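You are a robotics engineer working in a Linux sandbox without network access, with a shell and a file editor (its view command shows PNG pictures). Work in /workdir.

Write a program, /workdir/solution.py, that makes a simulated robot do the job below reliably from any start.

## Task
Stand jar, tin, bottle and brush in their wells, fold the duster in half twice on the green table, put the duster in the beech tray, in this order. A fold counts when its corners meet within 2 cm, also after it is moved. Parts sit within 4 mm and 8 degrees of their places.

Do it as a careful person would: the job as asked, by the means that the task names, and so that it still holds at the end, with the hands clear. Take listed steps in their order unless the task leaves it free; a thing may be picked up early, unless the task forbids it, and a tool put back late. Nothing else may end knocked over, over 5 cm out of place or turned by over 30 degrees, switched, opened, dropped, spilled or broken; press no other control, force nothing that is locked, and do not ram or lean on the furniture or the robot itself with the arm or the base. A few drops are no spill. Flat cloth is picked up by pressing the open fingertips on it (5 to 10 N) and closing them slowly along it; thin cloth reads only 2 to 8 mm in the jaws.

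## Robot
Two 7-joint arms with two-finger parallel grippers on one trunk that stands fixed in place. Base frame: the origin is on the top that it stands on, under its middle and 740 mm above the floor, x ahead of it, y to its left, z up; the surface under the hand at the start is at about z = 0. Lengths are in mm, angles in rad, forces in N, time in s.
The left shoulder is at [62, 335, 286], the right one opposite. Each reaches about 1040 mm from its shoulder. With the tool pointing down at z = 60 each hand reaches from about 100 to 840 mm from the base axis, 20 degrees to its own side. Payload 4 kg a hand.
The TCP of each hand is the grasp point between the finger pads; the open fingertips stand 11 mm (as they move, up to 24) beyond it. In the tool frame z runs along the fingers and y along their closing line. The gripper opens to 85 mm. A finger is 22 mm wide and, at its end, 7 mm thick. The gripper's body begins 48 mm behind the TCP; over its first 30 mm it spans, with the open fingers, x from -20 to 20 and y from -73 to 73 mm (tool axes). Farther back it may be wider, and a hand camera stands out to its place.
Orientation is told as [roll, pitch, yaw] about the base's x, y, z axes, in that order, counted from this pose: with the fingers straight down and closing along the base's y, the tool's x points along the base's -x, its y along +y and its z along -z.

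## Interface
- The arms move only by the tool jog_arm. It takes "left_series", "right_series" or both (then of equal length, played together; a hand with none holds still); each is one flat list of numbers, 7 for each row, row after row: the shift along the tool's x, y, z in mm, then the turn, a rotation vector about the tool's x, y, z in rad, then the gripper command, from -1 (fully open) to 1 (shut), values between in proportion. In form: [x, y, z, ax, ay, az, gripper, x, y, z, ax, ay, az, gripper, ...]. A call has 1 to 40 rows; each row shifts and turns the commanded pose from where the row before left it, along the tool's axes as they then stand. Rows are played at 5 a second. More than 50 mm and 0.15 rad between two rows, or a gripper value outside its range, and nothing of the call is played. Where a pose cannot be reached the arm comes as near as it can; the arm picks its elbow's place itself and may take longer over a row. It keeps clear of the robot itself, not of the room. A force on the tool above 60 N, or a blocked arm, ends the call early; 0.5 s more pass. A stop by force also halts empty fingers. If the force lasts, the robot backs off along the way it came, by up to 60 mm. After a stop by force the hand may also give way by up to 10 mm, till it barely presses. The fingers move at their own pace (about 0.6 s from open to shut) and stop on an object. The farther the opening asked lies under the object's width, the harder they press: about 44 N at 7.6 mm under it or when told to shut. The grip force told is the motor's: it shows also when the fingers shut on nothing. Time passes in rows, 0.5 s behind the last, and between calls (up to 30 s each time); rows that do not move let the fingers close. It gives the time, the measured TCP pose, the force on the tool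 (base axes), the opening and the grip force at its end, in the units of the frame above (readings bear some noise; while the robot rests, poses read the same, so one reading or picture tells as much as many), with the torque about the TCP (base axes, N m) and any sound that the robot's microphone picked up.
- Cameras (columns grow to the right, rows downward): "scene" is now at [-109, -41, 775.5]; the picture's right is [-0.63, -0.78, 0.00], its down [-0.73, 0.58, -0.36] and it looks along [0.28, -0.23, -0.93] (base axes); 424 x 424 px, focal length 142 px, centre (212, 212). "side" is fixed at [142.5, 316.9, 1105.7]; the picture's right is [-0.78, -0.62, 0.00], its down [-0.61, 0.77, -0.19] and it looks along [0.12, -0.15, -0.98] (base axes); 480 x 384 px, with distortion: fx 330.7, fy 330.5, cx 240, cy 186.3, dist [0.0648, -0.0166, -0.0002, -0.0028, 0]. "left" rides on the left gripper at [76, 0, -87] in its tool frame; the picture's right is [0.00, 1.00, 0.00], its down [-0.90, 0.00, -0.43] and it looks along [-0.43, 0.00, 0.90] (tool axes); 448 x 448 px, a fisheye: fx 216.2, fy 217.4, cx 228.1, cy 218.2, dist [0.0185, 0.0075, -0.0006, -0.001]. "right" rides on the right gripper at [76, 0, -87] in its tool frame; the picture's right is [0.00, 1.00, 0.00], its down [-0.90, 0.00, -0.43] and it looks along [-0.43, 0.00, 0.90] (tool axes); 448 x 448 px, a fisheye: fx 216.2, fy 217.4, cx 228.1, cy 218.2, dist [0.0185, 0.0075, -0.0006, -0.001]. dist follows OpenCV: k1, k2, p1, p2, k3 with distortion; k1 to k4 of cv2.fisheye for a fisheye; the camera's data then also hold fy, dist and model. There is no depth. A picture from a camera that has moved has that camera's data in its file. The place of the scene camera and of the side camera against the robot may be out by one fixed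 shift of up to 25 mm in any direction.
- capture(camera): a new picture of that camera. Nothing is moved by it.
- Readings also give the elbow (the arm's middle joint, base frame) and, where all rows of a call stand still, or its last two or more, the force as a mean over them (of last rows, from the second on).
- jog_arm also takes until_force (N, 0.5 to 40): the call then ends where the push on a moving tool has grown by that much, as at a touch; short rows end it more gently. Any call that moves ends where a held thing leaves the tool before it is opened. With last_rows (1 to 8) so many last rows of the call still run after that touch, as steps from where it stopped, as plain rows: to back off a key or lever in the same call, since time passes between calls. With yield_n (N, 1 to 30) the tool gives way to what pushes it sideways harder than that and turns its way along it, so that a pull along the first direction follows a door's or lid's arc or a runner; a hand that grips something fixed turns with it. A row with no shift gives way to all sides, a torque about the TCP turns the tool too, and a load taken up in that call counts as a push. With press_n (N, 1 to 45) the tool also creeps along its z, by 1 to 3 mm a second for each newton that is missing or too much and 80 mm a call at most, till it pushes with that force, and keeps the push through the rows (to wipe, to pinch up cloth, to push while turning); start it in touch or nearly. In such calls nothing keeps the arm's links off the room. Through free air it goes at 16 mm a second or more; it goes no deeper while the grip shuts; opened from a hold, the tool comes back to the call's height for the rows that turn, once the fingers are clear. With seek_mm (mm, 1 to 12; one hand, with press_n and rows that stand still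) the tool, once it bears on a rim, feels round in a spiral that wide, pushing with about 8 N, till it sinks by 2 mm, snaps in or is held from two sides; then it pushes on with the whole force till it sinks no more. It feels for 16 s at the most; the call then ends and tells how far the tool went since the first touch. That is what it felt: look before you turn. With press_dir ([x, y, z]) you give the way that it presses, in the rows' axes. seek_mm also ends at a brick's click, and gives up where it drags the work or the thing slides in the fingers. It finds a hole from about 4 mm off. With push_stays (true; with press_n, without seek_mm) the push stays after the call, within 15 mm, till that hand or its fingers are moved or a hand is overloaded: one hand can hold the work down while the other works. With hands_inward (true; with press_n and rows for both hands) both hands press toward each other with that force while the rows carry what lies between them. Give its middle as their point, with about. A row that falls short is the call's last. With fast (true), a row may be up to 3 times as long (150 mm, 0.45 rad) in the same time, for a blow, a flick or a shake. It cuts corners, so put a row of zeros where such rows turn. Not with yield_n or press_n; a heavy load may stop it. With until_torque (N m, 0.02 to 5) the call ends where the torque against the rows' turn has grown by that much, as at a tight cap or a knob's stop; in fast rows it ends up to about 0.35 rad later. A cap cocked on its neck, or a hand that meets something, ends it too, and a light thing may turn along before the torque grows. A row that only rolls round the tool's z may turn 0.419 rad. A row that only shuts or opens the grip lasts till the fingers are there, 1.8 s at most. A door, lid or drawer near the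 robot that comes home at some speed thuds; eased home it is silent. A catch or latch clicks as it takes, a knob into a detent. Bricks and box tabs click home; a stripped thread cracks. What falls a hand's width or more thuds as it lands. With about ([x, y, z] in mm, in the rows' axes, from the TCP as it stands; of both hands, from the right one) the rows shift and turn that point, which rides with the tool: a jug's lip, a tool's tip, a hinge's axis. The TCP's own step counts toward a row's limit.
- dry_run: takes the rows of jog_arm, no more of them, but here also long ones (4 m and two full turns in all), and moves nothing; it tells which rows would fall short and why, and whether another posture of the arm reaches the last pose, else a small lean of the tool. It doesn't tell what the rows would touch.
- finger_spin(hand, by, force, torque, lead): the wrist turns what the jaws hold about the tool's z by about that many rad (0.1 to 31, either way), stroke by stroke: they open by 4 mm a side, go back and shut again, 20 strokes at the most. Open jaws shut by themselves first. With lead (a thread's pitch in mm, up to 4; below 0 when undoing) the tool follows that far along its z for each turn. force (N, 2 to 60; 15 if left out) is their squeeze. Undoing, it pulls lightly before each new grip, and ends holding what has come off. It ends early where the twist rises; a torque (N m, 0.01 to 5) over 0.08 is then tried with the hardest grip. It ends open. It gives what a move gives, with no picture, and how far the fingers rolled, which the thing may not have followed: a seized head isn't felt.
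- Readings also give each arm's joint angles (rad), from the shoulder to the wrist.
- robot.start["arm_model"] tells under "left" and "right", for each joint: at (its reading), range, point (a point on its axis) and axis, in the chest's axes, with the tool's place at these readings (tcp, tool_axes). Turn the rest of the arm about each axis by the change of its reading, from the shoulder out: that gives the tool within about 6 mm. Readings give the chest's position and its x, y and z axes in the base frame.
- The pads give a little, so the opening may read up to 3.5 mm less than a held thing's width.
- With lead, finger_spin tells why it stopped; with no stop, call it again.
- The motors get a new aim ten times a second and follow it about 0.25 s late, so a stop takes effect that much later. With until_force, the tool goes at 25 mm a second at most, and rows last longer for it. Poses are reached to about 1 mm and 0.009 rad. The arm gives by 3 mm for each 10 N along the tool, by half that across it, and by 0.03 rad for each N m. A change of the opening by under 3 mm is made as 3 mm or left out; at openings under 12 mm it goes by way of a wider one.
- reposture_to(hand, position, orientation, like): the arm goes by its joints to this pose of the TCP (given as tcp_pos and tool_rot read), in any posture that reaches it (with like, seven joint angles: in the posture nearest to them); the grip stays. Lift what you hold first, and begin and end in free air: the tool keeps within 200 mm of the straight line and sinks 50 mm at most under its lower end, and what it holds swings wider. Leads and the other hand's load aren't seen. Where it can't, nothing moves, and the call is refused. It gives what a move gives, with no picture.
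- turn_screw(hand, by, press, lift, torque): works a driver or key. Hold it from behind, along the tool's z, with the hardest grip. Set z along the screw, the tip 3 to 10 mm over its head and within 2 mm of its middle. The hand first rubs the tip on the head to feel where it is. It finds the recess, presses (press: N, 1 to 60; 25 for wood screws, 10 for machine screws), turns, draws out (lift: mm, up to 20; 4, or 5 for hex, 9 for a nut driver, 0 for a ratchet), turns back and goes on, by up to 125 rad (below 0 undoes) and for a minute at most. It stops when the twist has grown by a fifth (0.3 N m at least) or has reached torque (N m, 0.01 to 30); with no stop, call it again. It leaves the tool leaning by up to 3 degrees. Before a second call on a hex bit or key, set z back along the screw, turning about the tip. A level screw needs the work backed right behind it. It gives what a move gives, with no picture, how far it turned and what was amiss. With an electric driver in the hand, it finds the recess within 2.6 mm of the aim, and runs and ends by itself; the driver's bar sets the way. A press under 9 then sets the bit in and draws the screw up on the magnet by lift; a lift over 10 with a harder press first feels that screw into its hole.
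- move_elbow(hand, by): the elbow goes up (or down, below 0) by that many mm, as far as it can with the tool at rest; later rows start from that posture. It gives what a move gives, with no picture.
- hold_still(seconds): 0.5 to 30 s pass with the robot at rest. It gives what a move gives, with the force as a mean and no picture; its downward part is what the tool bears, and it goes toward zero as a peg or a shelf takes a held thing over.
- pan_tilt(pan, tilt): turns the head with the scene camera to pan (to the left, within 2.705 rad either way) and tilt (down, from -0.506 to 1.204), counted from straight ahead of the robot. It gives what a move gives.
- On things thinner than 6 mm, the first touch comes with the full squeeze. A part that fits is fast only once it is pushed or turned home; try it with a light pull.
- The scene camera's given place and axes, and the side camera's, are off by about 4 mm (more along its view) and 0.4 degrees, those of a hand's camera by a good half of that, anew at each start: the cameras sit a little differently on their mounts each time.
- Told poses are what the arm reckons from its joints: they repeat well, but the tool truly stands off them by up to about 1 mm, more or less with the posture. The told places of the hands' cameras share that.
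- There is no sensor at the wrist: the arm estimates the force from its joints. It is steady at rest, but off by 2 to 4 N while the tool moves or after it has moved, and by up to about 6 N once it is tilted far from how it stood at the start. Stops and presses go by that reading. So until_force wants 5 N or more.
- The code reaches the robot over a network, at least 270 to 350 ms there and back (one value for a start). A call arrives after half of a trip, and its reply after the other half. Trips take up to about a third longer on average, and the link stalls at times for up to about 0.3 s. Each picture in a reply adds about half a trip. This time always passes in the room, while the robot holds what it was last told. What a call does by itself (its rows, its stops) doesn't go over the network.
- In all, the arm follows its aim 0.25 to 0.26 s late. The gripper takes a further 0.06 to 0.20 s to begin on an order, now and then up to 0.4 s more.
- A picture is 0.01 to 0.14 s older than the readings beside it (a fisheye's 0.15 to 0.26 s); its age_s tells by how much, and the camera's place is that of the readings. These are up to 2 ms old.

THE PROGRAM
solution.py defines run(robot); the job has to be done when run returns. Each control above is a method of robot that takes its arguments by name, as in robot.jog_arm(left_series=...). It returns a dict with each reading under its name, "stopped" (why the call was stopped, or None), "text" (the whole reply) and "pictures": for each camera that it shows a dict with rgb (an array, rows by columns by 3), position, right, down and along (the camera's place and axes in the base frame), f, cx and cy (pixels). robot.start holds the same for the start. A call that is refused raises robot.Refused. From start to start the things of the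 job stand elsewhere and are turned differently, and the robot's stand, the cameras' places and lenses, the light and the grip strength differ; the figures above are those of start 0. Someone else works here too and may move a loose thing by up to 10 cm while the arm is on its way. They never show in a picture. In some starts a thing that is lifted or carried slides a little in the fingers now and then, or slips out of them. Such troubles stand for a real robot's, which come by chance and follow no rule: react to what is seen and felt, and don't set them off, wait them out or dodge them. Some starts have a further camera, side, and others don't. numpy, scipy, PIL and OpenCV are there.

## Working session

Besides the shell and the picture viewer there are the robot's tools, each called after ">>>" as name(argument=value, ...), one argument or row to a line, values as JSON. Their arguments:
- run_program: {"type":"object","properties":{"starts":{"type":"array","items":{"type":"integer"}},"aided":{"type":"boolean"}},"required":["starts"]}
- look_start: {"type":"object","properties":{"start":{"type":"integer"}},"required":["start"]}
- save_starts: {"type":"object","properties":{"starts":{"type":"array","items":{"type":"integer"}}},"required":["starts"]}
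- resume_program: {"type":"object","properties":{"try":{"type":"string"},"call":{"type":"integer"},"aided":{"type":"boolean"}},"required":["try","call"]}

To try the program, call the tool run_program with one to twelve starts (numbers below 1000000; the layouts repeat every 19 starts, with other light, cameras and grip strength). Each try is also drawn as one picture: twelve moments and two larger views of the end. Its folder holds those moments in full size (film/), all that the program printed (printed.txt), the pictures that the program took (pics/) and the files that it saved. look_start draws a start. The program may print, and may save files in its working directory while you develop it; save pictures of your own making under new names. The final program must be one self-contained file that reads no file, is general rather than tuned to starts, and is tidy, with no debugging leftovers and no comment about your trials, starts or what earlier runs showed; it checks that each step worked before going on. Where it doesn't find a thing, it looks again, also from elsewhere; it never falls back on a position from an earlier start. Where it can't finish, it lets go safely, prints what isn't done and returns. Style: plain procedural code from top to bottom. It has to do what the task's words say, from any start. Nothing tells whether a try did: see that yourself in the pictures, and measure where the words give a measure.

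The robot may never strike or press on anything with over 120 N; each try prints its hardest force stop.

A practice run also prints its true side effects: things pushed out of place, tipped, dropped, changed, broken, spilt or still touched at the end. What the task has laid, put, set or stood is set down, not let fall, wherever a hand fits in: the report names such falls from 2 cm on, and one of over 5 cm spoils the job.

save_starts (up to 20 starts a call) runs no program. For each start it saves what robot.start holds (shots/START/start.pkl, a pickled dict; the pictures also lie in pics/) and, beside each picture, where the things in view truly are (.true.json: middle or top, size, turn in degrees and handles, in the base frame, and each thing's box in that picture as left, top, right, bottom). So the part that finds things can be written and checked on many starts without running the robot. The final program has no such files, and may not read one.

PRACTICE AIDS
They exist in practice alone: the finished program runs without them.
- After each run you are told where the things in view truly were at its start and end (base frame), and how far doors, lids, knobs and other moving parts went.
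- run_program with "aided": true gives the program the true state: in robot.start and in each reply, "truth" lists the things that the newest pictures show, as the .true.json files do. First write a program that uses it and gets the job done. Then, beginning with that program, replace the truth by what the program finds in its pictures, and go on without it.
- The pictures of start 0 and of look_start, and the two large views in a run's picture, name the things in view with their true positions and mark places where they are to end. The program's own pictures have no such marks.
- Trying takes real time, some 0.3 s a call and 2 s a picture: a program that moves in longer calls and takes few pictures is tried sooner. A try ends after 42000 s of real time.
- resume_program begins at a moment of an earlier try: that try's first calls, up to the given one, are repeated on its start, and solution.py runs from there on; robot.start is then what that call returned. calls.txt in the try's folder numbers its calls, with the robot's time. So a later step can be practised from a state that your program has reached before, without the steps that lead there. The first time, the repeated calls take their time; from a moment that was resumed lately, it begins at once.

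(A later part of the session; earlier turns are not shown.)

```bash
cd /workdir; cat src/h_duster_moves.py; cat src/i_stow.py
```

```text
# ---------------------------------------------------------------- handling the duster

PINCH_OPENING = 38.0
DICE = np.random.default_rng(0)
LEANS = np.arange(-1.2, 1.21, 0.1)
# The stations of the fingertips when hanging cloth is laid down: how far from the end and how high, in hanging lengths.
LAY_CURVE = np.array([(1.03, 1.15), (1.0, 1.01), (0.9, 0.9), (0.79, 0.79), (0.5, 0.5), (0.2, 0.21), (0, 0)])
# The hem is dragged as soon as it touches, which draws its corners out. These are the shares of that drag that are still
# to come at each station, for long cloth and for short.
EARLY_DRAG, EVEN_DRAG = (1.08, 1.0, 0.35, 0.1, 0.03, 0, 0), (1.15, 1.0, 0.78, 0.3, 0.07, 0, 0)
# The stations of the shut fingertips when they stroke out a curled tip: how far inside the tip's place, in lengths of the curl
# and in mm, and how high. They rise once they have met the tip, so that they lift it over and do not push the cloth along.
STROKE = np.array([(2.0, 22, 70), (2.0, 22, 5), (1.8, 8, 5), (0.9, 8, 9), (0.3, 5, 8), (0.0, 7, -1.5)])
# A limp corner creases this far inside its tip. The stations of the fingertips that hold such a tip and bend it back:
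# how far inside the crease, and how much higher than where they took it.
CREASE = 17.0
BEND_BACK = np.array([(8.0, 18), (25, 36), (55, 40), (80, 24), (110, 12), (55, 44), (22, 34)])


def reaching(hand, tips, facing, lean, way):
    """The poses with shut fingertips at `tips` that lean by `lean`, and along `way` as far as reach demands."""
    leans = lean[..., None, :] + way[..., None, :] * LEANS[:, None]
    costs = (strain(hand, tip_pose(tips[..., None, :], tool_axes(facing[..., None], leans))) + 0.4 * LEANS ** 2
             + 9 * (norm(leans) > 0.72 + tips[..., 2:] / 600))
    return tip_pose(tips, tool_axes(facing, lean + way * LEANS[np.argmin(costs, -1)][..., None]))


def holding(hand, tips, facing, lean=np.zeros(3)):
    """The poses that hold cloth at `tips`."""
    return reaching(hand, tips, facing + 0 * tips[..., 0], lean, unit(at_height(tips - SHOULDER[hand])))


def pinching(hand, tips, facing, lean=np.zeros(3)):
    """The poses that pinch cloth under `tips`: they lean only so that both fingertips stay level."""
    return reaching(hand, at_height(tips, ground(tips)), facing, lean, heading(facing))


def tips_of(pose):
    return pose[0] + pose[1][..., 2] * tip_length(0.0)


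def over(pose, height, opening):
    """A pinching pose with the fingers this far open and their lowest edges this much higher."""
    return tip_pose(tips_of(pose) + UP * (height + 11 * abs(pose[1][2, 0])), pose[1], opening)


def hand_cost(hand, poses, opening=PINCH_OPENING):
    """How hard these poses are for one arm near the cloth; from 1 on they should not be tried."""
    points = in_base(poses, hand_hull(opening)[::3])
    return (strain(hand, poses) + tight(room_gap(hand, poses), 10, 50) + 0.3 * norm(lean_of(poses[1])) ** 2
            + 0.02 * wrap(facing_of(poses[1]) - angle_of(poses[0] - SHOULDER[hand])) ** 2 + missed_cost(hand, poses)
            + tight(things_gap(points, ("duster", "board")), 8, 30)
            + tight(things_gap(points, set(scene["solids"]) - {"board"}), -1, 2))


def solo_cost(hand, poses, opening=PINCH_OPENING):
    """The same while the other arm is parked."""
    return hand_cost(hand, poses, opening) + tight(arm_gap(hand, poses, scene["park"][OTHER[hand]]), 25, 80)


def pair_cost(poses):
    """The same for both arms together. The hands may come closer to each other than the links, whose places are less sure."""
    gaps = ball_gaps("left", poses["left"], poses["right"])
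    links = np.minimum(gaps[..., :11, :].min((-1, -2)), gaps[..., :11].min((-1, -2)))
    return np.maximum(*(hand_cost(hand, poses[hand]) for hand in HANDS)) + tight(gaps.min((-1, -2)), -2, 25) + tight(links, 20, 90)


def footing_cost(poses, opening=PINCH_OPENING):
    """How badly the open fingertips stand at these poses: both should be on the table, at one height and not astride the tray's rim."""
    tips = tips_of(poses)[..., None, :] + poses[1][..., None, :, 1] * np.linspace(-1, 1, 5)[:, None] * (opening / 2 + 7)
    heights = np.array([ground(tips, margin) for margin in (-10, 10)])
    from_tray = box_distance(tips, scene["solids"]["tray"][0])
    return (np.ptp(heights, axis=(0, -1)) / 6 + tight(-box_distance(tips, scene["table"]).max(-1), 0, 10)
            + 12 * ((from_tray.min(-1) < 1) & (from_tray.max(-1) > -6)))


def reach_cost(hand, points):
    """A rough and quick measure of how hard it is for a hand to work at these points."""
    offset = at_height(points - SHOULDER[hand])
    return tight(norm(offset), 170, 330) + tight(-norm(offset), -860, -620) + tight(SIDE[hand] * angle_of(offset), -1.55, -1.2)


def lying_cost(points, stays=True):
    """How bad it is for cloth to lie at these points or, where it does not stay, to be dragged over them."""
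    tall = np.min([box_distance(points, scene["solids"][name][0]) for name in ("holder", "tray")], 0)
    uneven = (0.5 * tight(-box_distance(points, scene["table"]), -15, 35)
              + 0.6 * np.minimum(tight(box_distance(points, scene["solids"]["board"][0]), -10, 20), 1.5))
    costs = tight(tall, 0, 35) + tight(feet_gap(points), -5, 30) + np.where(stays, uneven, np.minimum(uneven / 3, 0.4))
    return costs.max(-1) + costs.mean(-1)


def lanes(hang, drag, width, hands):
    """Free lanes in reach of the hands: the middles of their front ends, their directions and their costs."""
    ends = grid(scene["table"][0], 750, 20).reshape(-1, 3)
    ends = ends[(ends[:, 0] > 0) & (lying_cost(ends[:, None]) < 2.5) & (np.max([reach_cost(hand, ends) for hand in hands], 0) < 1.5)]
    backs = np.r_[np.linspace(-HEM, hang + 10, 7), hang + drag * np.array([0.4, 0.7, 1.0])]
    back, aside = (a.ravel()[:, None] for a in np.meshgrid(backs, np.linspace(-width / 2, width / 2, 7)))
    ways = heading(scene["table"][1] + np.arange(36) * np.pi / 18)
    costs = np.array([lying_cost(ends[:, None] - way * back + across(way) * aside, back[:, 0] < hang + 11) for way in ways])
    return np.broadcast_to(ends, costs.shape + (3,)), np.broadcast_to(ways[:, None], costs.shape + (3,)), costs


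def best_lanes(ends, ways, costs, each=5):
    """Keep a few cheap lanes of each direction that lie apart from each other."""
    rows, costs, kept = np.arange(len(costs)), costs.copy(), []
    for _ in range(each):
        columns = np.argmin(costs, 1)
        kept.append((ends[rows, columns], ways[rows, columns], costs[rows, columns]))
        costs[norm(ends - ends[rows, columns, None]) < 35] = np.inf
    ends, ways, costs = (np.concatenate(part) for part in zip(*kept))
    good = costs < costs.min() + 3
    return ends[good], ways[good], costs[good]


def laying_tips(ends, ways, hang, drag, shares):
    """The stations of the fingertips on the lanes."""
    back = hang * LAY_CURVE[:, 0] + drag * np.array(shares)
    return at_height(ends[..., None, :] - ways[..., None, :] * back[:, None], np.maximum(hang * LAY_CURVE[:, 1], 11.0))


def holds(hand):
    return arm[hand, "opening"] < 1 and opening_of(hand) > 0.5


def step_aside(poses):
    """One hand is to wait aside while the other swings between its pose and its park. Gives that hand and where it waits."""
    ring = heading(np.arange(12) * np.pi / 6)
    shifts = np.concatenate([np.zeros((1, 3))] + [ring * far + UP * rise for far in (50, 100, 160) for rise in (0, 120)])
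    options = []
    for hand in HANDS:
        other = OTHER[hand]
        sweep = from_polar(other, np.linspace(to_polar(other, poses[other]), to_polar(other, scene["park"][other]), 12))
        steps = shifted(poses[hand], shifts[:, None] * np.array([0.25, 0.6, 1.0])[:, None])
        steps = steps[0], np.broadcast_to(steps[1], steps[0].shape + (3,))
        costs = (pair_cost({hand: steps, other: poses[other]}).max(-1) + norm(shifts) / 400
                 + tight(arm_gap(hand, (steps[0][:, -1:], steps[1][:, -1:]), sweep).min(-1), 20, 110))
        options.append((costs.min(), hand, shifted(poses[hand], shifts[np.argmin(costs)])))
    return min(options, key=lambda option: option[0])[1:]


def approach(poses, opening):
    """Bring one hand, or both, to these poses over the cloth."""
    if len(poses) == 1:
        (hand, pose), = poses.items()
        go(hand, pose, opening=opening)
        return
    hand, wait = step_aside(poses)
    for each, pose in ((hand, wait), (OTHER[hand], poses[OTHER[hand]])):
        (go if each == hand else travel)(each, pose, opening=opening)
        raise_elbow(each, 40)
    if not move(hand, poses[hand]):
        arm[hand, "missed"] += [poses[hand], shifted(poses[hand], -UP * 90)]
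        raise Trouble("the hands cannot come so close to each other")


def part_hands():
    """Take two hands that have worked together out of each other's way."""
    hand, wait = step_aside({hand: pose_of(hand) for hand in HANDS})
    move(hand, wait)
    park(OTHER[hand])


def gather(poses, width, depth):
    """Press the open fingertips on the cloth at these poses, shut them slowly and lift a little."""
    jog({hand: [over(pose, 30, width)] for hand, pose in poses.items()})
    levels = dict.fromkeys(poses, -depth)
    if not jog({hand: [over(pose, -depth, width)] for hand, pose in poses.items()}, pressing=True, until_force=14 + 2 * depth):
        for hand, pose in poses.items():
            if not move(hand, over(pose, -depth, width), until_force=6) and not arm["readings"]["stopped"]:
                arm[hand, "missed"].append(pose)
                raise Trouble(f"the {hand} hand cannot reach the duster there")
            levels[hand] = max(pose_of(hand)[0][2] - over(pose, 0, width)[0][2] - 2, -depth)
    print("pressed", levels, [arm["readings"][hand + "_contact_force"][2] for hand in poses])  # DEBUG
    openings = [*np.arange(width, 0, -7.5), 0.0, 0.0, 0.0]
    jog({hand: [over(pose, levels[hand] + 0.6 * (1 - opening / width), opening) for opening in openings] for hand, pose in poses.items()},
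        dict.fromkeys(poses, openings), pressing=True)
    arm["shut"] = [opening_of(hand) for hand in poses]  # DEBUG
    jog({hand: [over(pose, levels[hand] + height, 0.0) for height in (4, 8, 25)] for hand, pose in poses.items()})
    print("lifted", [opening_of(hand) for hand in poses])  # DEBUG
    arm["lifted"] = [opening_of(hand) for hand in poses]  # DEBUG


def pinch(poses, width=PINCH_OPENING, depth=1.0, tries=3):
    """Bring one hand or both to the cloth and pick it up at these poses. A hand that misses it tries again, farther in."""
    approach({hand: over(pose, 90, width) for hand, pose in poses.items()}, width)
    gather(poses, width, depth)
    for hand, pose in poses.items():
        inward = unit(at_height(scene["solids"]["duster"][0][0] - pose[0]))
        for more in range(1, tries):
            if not holds(hand):
                print("again", hand, more)  # DEBUG
                arm[hand, "opening"] = width + 12
                gather({hand: shifted(pose, inward * 7 * more)}, width + 12, depth + more)
        if not holds(hand):
            raise Trouble(f"the {hand} hand has not caught the duster")


def check_layers(hand, least, most):
    """The hand's opening tells whether it holds the layers that it should."""
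    if not least < opening_of(hand) < most:
        raise Trouble("the layers of the duster do not come up alike")


def carry(paths, step):
    """Take the cloth through the hands' poses. If one of two hands loses it, the other goes on."""
    for _ in range(3):
        jog({hand: list(zip(*path)) for hand, path in paths.items()}, step=step)
        if not any(holds(hand) for hand in paths):
            raise Trouble("the duster has slipped out of the fingers")
        misses = np.max([norm(path[0] - pose_of(hand)[0]) for hand, path in paths.items()], 0)
        if misses[-1] < 12:
            return
        print("carry", arm["readings"]["stopped"], misses.round())  # DEBUG
        ahead = min(np.argmin(misses) + 1, len(misses) - 1)
        if not arm["readings"]["stopped"]:
            for hand, path in paths.items():
                arm[hand, "missed"] += [(path[0][ahead], path[1][ahead])] * (f"{hand} hand out of reach" in arm["readings"]["text"])
        paths = {hand: (path[0][ahead:], path[1][ahead:]) for hand, path in paths.items()}


def let_go(hands, opening=30.0, ahead=np.zeros(3)):
    """Set the cloth down, open the fingers and draw them out of it, upward and a little ahead."""
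    for _ in hands:
        heights = {hand: tips_of(pose_of(hand))[2] - ground(tips_of(pose_of(hand))) for hand in hands}
        if max(heights.values()) > 20:
            jog({hand: [shifted(pose_of(hand), UP * min(14 - heights[hand], 0))] for hand in hands}, until_force=8)
    for hand in hands:
        arm[hand, "opening"] = opening
    jog({hand: [shifted(pose_of(hand), UP * rise + ahead * min(rise, 40)) for rise in (0, 0, 0, 8, 28, 60, 110)] for hand in hands})
    if len(hands) == 2:
        part_hands()


def expect_duster(middle):
    scene["solids"]["duster"] = (at_height(middle), 0.0, 250.0, 250.0), 60.0


def carry_alone(hand, body, path, height, step):
    """Peel the pinched cloth off the table toward its body, swing it over to a lane and lay it along the path."""
    shares = np.array([0.0, 0.2, 0.5, 0.8, 1.0])
    start = tips_of(pose_of(hand))
    carry({hand: holding(hand, at_height(start + (body - start) * shares[:, None], np.linspace(start[2], height, 5)),
                         facing_of(pose_of(hand)[1]))}, step)
    above_lane = holding(hand, at_height(tips_of(path)[0], height), facing_of(path[1][0]))
    travel(hand, above_lane, lowest=min(above_lane[0][2], pose_of(hand)[0][2]), step=step + 10)
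    carry({hand: path}, step)


def stroke_out(corner):
    """Take a shut fingertip outward over a curled corner, and press its tip down."""
    outward = corner["outward"]
    tips = corner["tip"] - outward * (STROKE[:, :1] * np.clip(corner["short"], CREASE, 2 * CREASE) + STROKE[:, 1:2])
    tips = at_height(tips, ground(tips, 15.0) + STROKE[:, 2])
    options = []
    for hand, spin in itertools.product(HANDS, np.arange(4) * np.pi / 2):
        axes = holding(hand, tips[-1], angle_of(outward) + spin)[1]
        path = tip_pose(tips + UP * (np.abs(axes[2, :2]) @ (11, 7)), np.broadcast_to(axes, (len(tips), 3, 3)))
        options.append((solo_cost(hand, path, 0.0).max() + norm(lean_of(axes)) ** 2 + 0.05 * math.cos(spin) ** 2, hand, list(zip(*path))))
    cost, hand, path = min(options, key=lambda option: option[0])
    print("stroke", hand, round(cost, 2), corner["tip"].round(), lean_of(path[0][1]).round(2))  # DEBUG
    if cost > 2.5:
        return
    go(hand, path[0], opening=0.0)
    if move(hand, *path[1:-1], step=10.0):
        move(hand, path[-1], until_force=8)
    move(hand, shifted(pose_of(hand), UP * 30))
    move(hand, shifted(pose_of(hand), UP * 70), opening=30.0)


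def bend_back(corner, height):
    """Shut the fingers at this height over a corner. If its tip stands up they take it, and bend its crease the other way."""
    outward, options = corner["outward"], []
    for hand, spin in itertools.product(HANDS, (-np.pi / 2, np.pi / 2)):
        take = pinching(hand, corner["tip"] - outward * CREASE, angle_of(outward) + spin)
        far = shifted(take, UP * BEND_BACK[:, 1].max() - outward * BEND_BACK[:, 0].max())
        options.append((max(solo_cost(hand, take), solo_cost(hand, far)) + footing_cost(take) + norm(lean_of(take[1])) ** 2, hand, take))
    cost, hand, take = min(options, key=lambda option: option[0])
    print("bend", hand, round(cost, 2), corner["tip"].round(), lean_of(take[1]).round(2))  # DEBUG
    arm["bent"] = None  # DEBUG
    if cost > 2.5:
        return
    height += ground(tips_of(take), 30.0) - ground(tips_of(take))
    go(hand, over(take, 70, PINCH_OPENING), opening=PINCH_OPENING)
    if move(hand, over(take, 30, PINCH_OPENING)) and move(hand, over(take, height, PINCH_OPENING), until_force=8):
        openings = [*np.arange(PINCH_OPENING, 0, -7.5), 0.0, 0.0, 0.0]
        jog({hand: [over(take, height, opening) for opening in openings]}, {hand: openings})
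    arm["bent"] = opening_of(hand)  # DEBUG
    if holds(hand):
        move(hand, *(shifted(over(take, height + rise, 0.0), -outward * inset) for inset, rise in BEND_BACK), step=15.0)
    move(hand, *(shifted(pose_of(hand), UP * rise) for rise in (0, 0, 0, 15, 90)), opening=PINCH_OPENING)


def pair_takes(points, inwards, style):
    """The ways to pinch at two points, from which the directions `inwards` lead toward each other.

    Each is: its cost, the index of the left hand's point, the hands' spins against those directions,
    how far the wrists lean apart, and the poses.
    """
    takes = []
    close = norm(points[0] - points[1]).min() < 230
    for first, apart in itertools.product((0, 1), (0.0, 0.2) if close else (0.0,)):
        leans = -max(apart, style["tilt"]) * inwards[0], -apart * inwards[1]
        choices = [[(spin, pinching(hand, points[index], angle_of(inwards[index]) + spin, leans[index])) for spin in (0, np.pi)]
                   for hand, index in zip(HANDS, (first, 1 - first))]
        for left, right in itertools.product(*choices):
            poses = {"left": left[1], "right": right[1]}
            tilt = -np.sum(lean_of(poses[HANDS[first]][1]) * inwards[0], -1)
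            cost = (pair_cost(poses) + sum(footing_cost(pose, style["opening"]) for pose in poses.values()) + apart
                    + 50 * style["tilt"] * np.maximum(style["tilt"] - 0.1 - tilt, 0) ** 2)
            takes.append((cost, first, (left[0], right[0]), max(apart, 0.4 * style["tilt"]), poses))
    return takes


def line_cost(middles, ways, style):
    """How hard it is to pinch in this style at both ends of these lines."""
    points = middles - ways * style["span"] / 2, middles + ways * style["span"] / 2
    return np.min([take[0] for take in pair_takes(points, (ways, -ways), style)], 0)


def pair_lanes(style):
    """Good lanes for both hands to lay the cloth on in this style."""
    ends, ways, costs = lanes(style["hang"], style["drag"], style["width"], HANDS)
    for back in (0, style["hang"] + style["drag"]):
        sides = [ends - ways * back + across(ways) * sign * style["span"] / 2 for sign in (1, -1)]
        costs = costs + np.minimum(*(reach_cost("left", a) + reach_cost("right", b) for a, b in (sides, sides[::-1]))) / 2
    return best_lanes(ends, ways, costs + norm(ends - scene["solids"]["duster"][0][0]) / 3000)


def plan_pair(points, inwards, body, style, ends, ways, costs):
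    """Plan to lift the cloth at two points, stretch it and lay it on one of the lanes.

    The cloth on the side `body` of the points is to trail behind them.
    """
    span, hang = style["span"], style["hang"]
    best = {"cost": np.inf}
    lay = laying_tips(ends, ways, hang, style["drag"], style["shares"])
    shares = np.linspace(0, 1, 6)[:-1, None]
    lead = ways[:, None] * np.r_[style["leads"][0] * shares, np.linspace(*style["leads"], len(LAY_CURVE))[:, None]]
    top = at_height(np.mean(points, 0) + unit(body) * style["draw"], lay[0, 0, 2])
    arch = UP * 90 * (norm(lay[:, :1] - top) > 200)[..., None] * (shares > 0)
    middles = np.concatenate([top + (lay[:, :1] - top) * shares + arch, lay], 1)
    for take_cost, first, spins, apart, poses in sorted(pair_takes(points, inwards, style), key=lambda take: take[0])[:4]:
        if take_cost > 4 or take_cost + costs.min() > best["cost"]:
            break
        line = unit(points[first] - points[1 - first])
        swings = wrap(angle_of(across(ways) * np.sign(across(line) @ body)) - angle_of(line))
        lines = heading(angle_of(line) + swings[:, None] * np.r_[shares[:, 0], np.ones(len(LAY_CURVE))])
        paths = {hand: holding(hand, middles + lines * SIDE[hand] * span / 2, angle_of(-lines * SIDE[hand]) + spin,
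                               lines * SIDE[hand] * (apart + 0.1 * (span < 170)) + lead) for hand, spin in zip(HANDS, spins)}
        hem = (middles - UP * hang)[:, :5, None] + lines[:, :5, None] * np.linspace(-0.5, 0.5, 7)[:, None] * style["width"]
        total = (take_cost + costs + 1.5 * pair_cost(paths).max(-1) + 0.1 * np.abs(swings)
                 + sum(np.sum((lean_of(path[1][:, -1]) - lead[:, -1]) * ways, -1) ** 2 for path in paths.values())
                 + np.max(tight(things_gap(hem, ("duster", "board", "tray")), 0, 25) + tight(feet_gap(hem).min(-1), -10, 30), -1))
        index = np.argmin(total)
        if total[index] < best["cost"]:
            best = dict(style, cost=total[index], take=poses, first=HANDS[first], middle=ends[index] - ways[index] * hang / 2, way=ways[index],
                        lines=lines[index], paths={hand: (path[0][index], path[1][index]) for hand, path in paths.items()})
    return best


def span_of(poses):
    return norm(tips_of(poses["left"]) - tips_of(poses["right"]))


def lift_and_lay(plan):
    """Pinch with both hands, lift the cloth until it hangs, stretch it until it is taut, and lay it on its lane."""
    def stations(first, last, span):
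        slack = plan["lines"][first:last] * (plan["span"] - span) / 2
        return {hand: (path[0][first:last] - SIDE[hand] * slack, path[1][first:last]) for hand, path in plan["paths"].items()}

    print("pair", round(plan["cost"], 2), round(plan["span"]), [tips_of(plan["take"][hand]).round().tolist() for hand in HANDS], "->",  # DEBUG
          [tips_of(plan["paths"][hand])[-1].round().tolist() for hand in HANDS], plan["way"].round(2))  # DEBUG
    arm["plan"] = plan  # DEBUG
    pinch(plan["take"], plan["opening"], plan["depth"], plan["tries"])
    check_layers(plan["first"], *plan["thickness"])
    span = min(span_of(plan["take"]), plan["span"])
    carry(stations(0, 1, span), plan["step"])
    if span < plan["span"] - 5:
        jog({hand: list(zip(*path)) for hand, path in stations(0, 1, plan["span"]).items()}, until_force=5)
        span = span_of({hand: pose_of(hand) for hand in HANDS}) - 6 * bool(arm["readings"]["stopped"])
        print("taut", round(span), arm["readings"]["stopped"], [(arm["readings"][hand + "_contact_force"], opening_of(hand)) for hand in HANDS])  # DEBUG
    carry(stations(1, 6, span), plan["step"])
    carry(stations(6, None, span), 22)
    expect_duster(plan["middle"])
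    let_go(HANDS, plan["release"], plan["way"] * max(plan["leads"][1], 0))


# ---------------------------------------------------------------- carrying the folded duster

# The folded duster is carried by the middle of its last fold, from which its layers hang as they did in the folding.
# One fingertip stands this far inside the fold. The other starts this far outside it, and scoops the fold up.
SCOOP_INSET, SCOOP_OUTSET = 30.0, 10.0
# How deep the outer one presses, and how much higher the inner one stands.
SCOOP_DEPTH, SCOOP_STEP = 3.0, 6.0
CARRYING_HEIGHT = 265.0
# The way of the fingertips up from the scoop, as distances along the duster and heights.
PEELING = np.array([(-8.0, 60), (-35, 105), (-80, 140), (-110, 165), (-110, CARRYING_HEIGHT)])
# Their way into the tray, as distances from its middle and heights, and how far the wrist leans ahead on it.
STOWING = np.array([(-190.0, CARRYING_HEIGHT), (-190, 152), (-100, 135), (-50, 110), (0, 75), (35, 45), (60, 14)])
STOWING_LEAD = 0.15


def over_tray(sight):
    return box_distance(sight["box"][0], scene["solids"]["tray"][0]) < 0


def inside_tray(sight):
    """Whether all of the duster lies within the tray's rim, as the same view shows it."""
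    return over_tray(sight) and fit_tray(sight["view"]) and box_distance(sight["outline"], scene["solids"]["tray"][0]).max() < 0


def fit_tray(view):
    """Fit the tray's rim to a view. Tells whether it is about where it was thought to be."""
    middle, angle = scene["solids"]["tray"][0][:2]
    edges = np.concatenate([box_edges((middle, angle, *np.subtract(TRAY_SIZE, walls)), TRAY_TOP) for walls in (0, 10)])
    contrast, shift, swing = snap(view, edges, middle, 14.0, 0.06)
    print("tray", round(contrast, 2), (middle + shift).round(), round(math.degrees(angle + swing), 1))  # DEBUG
    if contrast > 1.15:
        scene["solids"]["tray"] = (middle + shift, angle + swing, *TRAY_SIZE), TRAY_TOP
    return contrast > 1.15


def look_at_tray():
    """Look straight down on the tray and note exactly where it is."""
    for distance in (320, 380, 270):
        middle = scene["solids"]["tray"][0][0]
        view = look_at(middle + UP * TRAY_TOP, distance)
        if fit_tray(view):
            return
        find_tray([view], middle, 300)
        if fit_tray(view):
            return
    raise Trouble("the tray cannot be made out")


def scoops(hand, folds, outwards):
    """The two ways for a hand to scoop up folds that face `outwards`: (costs, the hand's spin, its poses)."""
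    options = []
    for spin in (-np.pi / 2, np.pi / 2):
        poses = pinching(hand, folds + outwards * (SCOOP_OUTSET - SCOOP_INSET) / 2, angle_of(outwards) + spin)
        options.append((solo_cost(hand, poses) + footing_cost(poses) + 4 * norm(lean_of(poses[1])) ** 2, spin, poses))
    return options


def plan_laying(hand, spin, sway):
    """The best way to draw the duster over the tray's rim and lay it down, with the hand so spun and leaning along the fold."""
    tray, angle = scene["solids"]["tray"][0][:2]
    ways = heading(angle + np.arange(4) * np.pi / 2)[:, None]
    outside = tray - ways * np.repeat([145, 190, 235], 3)[:, None] + across(ways) * np.tile([-80, 0, 80], 3)[:, None]
    tips, leans = at_height(tray + ways * STOWING[:, :1], STOWING[:, 1]), ways * STOWING_LEAD + across(ways) * sway
    paths = holding(hand, tips, angle_of(ways) + spin, leans)
    costs = (lying_cost(outside, False) + 2 * norm(lean_of(paths[1][:, -1]) - leans[:, 0]) ** 2
             + np.max(pose_cost(hand, paths) + 0.03 * wrap(facing_of(paths[1]) - angle_of(tips - SHOULDER[hand])) ** 2
                      + tight(things_gap(in_base(paths, hand_hull(30)), ("duster", "board", "tray")), 8, 30), -1))
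    best = np.argmin(costs)
    return dict(cost=costs[best], way=ways[best, 0], path=(paths[0][best], paths[1][best]))


def stowing_costs(folds, outwards):
    """How hard it is to take the folded duster to the tray, if its last fold lies like this."""
    return np.min([costs + plan_laying(hand, spin, 0.0)["cost"] for hand in HANDS for costs, spin, _ in scoops(hand, folds, outwards)], 0)


def plan_stowing(fold, outward):
    """Plan to scoop up the fold and lay the duster in the tray, with the same face up."""
    best = {"cost": np.inf}
    for hand in HANDS:
        for cost, spin, take in scoops(hand, fold, outward):
            plan = plan_laying(hand, spin, lean_of(take[1]) @ across(outward))
            plan.update(cost=plan["cost"] + cost, hand=hand, take=take, outward=outward)
            best = min(best, plan, key=lambda option: option["cost"])
    return best


def scoop(plan, width):
    """Pick up the fold. The wrist leans outward, so that the inner fingertip stands on the layers and the outer one beside them."""
    hand, take, outward = plan["hand"], plan["take"], plan["outward"]

    def pose(opening, height):
        tilt = min(math.asin(SCOOP_STEP / (opening + 7)), 0.2)
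        axes = tool_axes(facing_of(take[1]), lean_of(take[1]) + outward * tilt)
        rise = height + (opening / 2 + 7) * math.sin(tilt) + 11 * abs(axes[2, 0])
        return tip_pose(tips_of(take) + outward * (opening - width) / 2 + UP * rise, axes, opening)

    go(hand, pose(width, 90), opening=width)
    if not (move(hand, pose(width, 35)) and move(hand, pose(width, 10), until_force=10)
            and jog({hand: [pose(width, -SCOOP_DEPTH)] * 3}, pressing=True)):
        arm[hand, "missed"].append(take)
        raise Trouble(f"the {hand} hand cannot reach the duster there")
    print("pressed", arm["readings"][hand + "_contact_force"], (pose_of(hand)[0] - pose(width, 0)[0]).round(1))  # DEBUG
    openings = [*np.arange(width, 0, -5), 0.0, 0.0, 0.0]
    jog({hand: [pose(opening, -SCOOP_DEPTH) for opening in openings]}, {hand: openings}, pressing=True)
    jog({hand: [pose(0.0, height) for height in (3, 8, 25)]})
    arm["lifted"] = [opening_of(hand)]  # DEBUG
    print("scooped", opening_of(hand))  # DEBUG
    check_layers(hand, 2.6, 15.0)


def stow(sight, more):
    """Take the folded duster by its last fold, scooping up this much more of it than usual, and lay it in the tray."""
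    look_at_tray()
    middle, angle = sight["box"][:2]
    outward = max(heading(angle + np.arange(4) * np.pi / 2), key=lambda way: way @ scene["last fold"])
    plan = plan_stowing(middle + outward * (extent(sight, middle, outward) - more / 2), outward)
    if plan["cost"] > 12:
        raise Trouble("the folded duster cannot be carried from where it lies")
    hand, take, path = plan["hand"], plan["take"], plan["path"]
    print("stow", round(plan["cost"], 2), hand, lean_of(take[1]).round(2), plan["way"].round(2))  # DEBUG
    arm["plan"] = plan  # DEBUG
    scoop(plan, SCOOP_INSET + SCOOP_OUTSET + more)
    tips = at_height(tips_of(pose_of(hand)) + outward * PEELING[:, :1], PEELING[:, 1])
    carry({hand: holding(hand, tips, facing_of(take[1]), lean_of(take[1]))}, 20.0)
    travel(hand, (path[0][0], path[1][0]), lowest=min(path[0][0, 2], pose_of(hand)[0][2]), step=30.0)
    carry({hand: path}, 20.0)
    scene["last fold"] = plan["way"]
    expect_duster(tips_of(pose_of(hand)) - plan["way"] * STOWING[-1, 0])
    let_go([hand], 30.0, plan["way"] * STOWING_LEAD)
```

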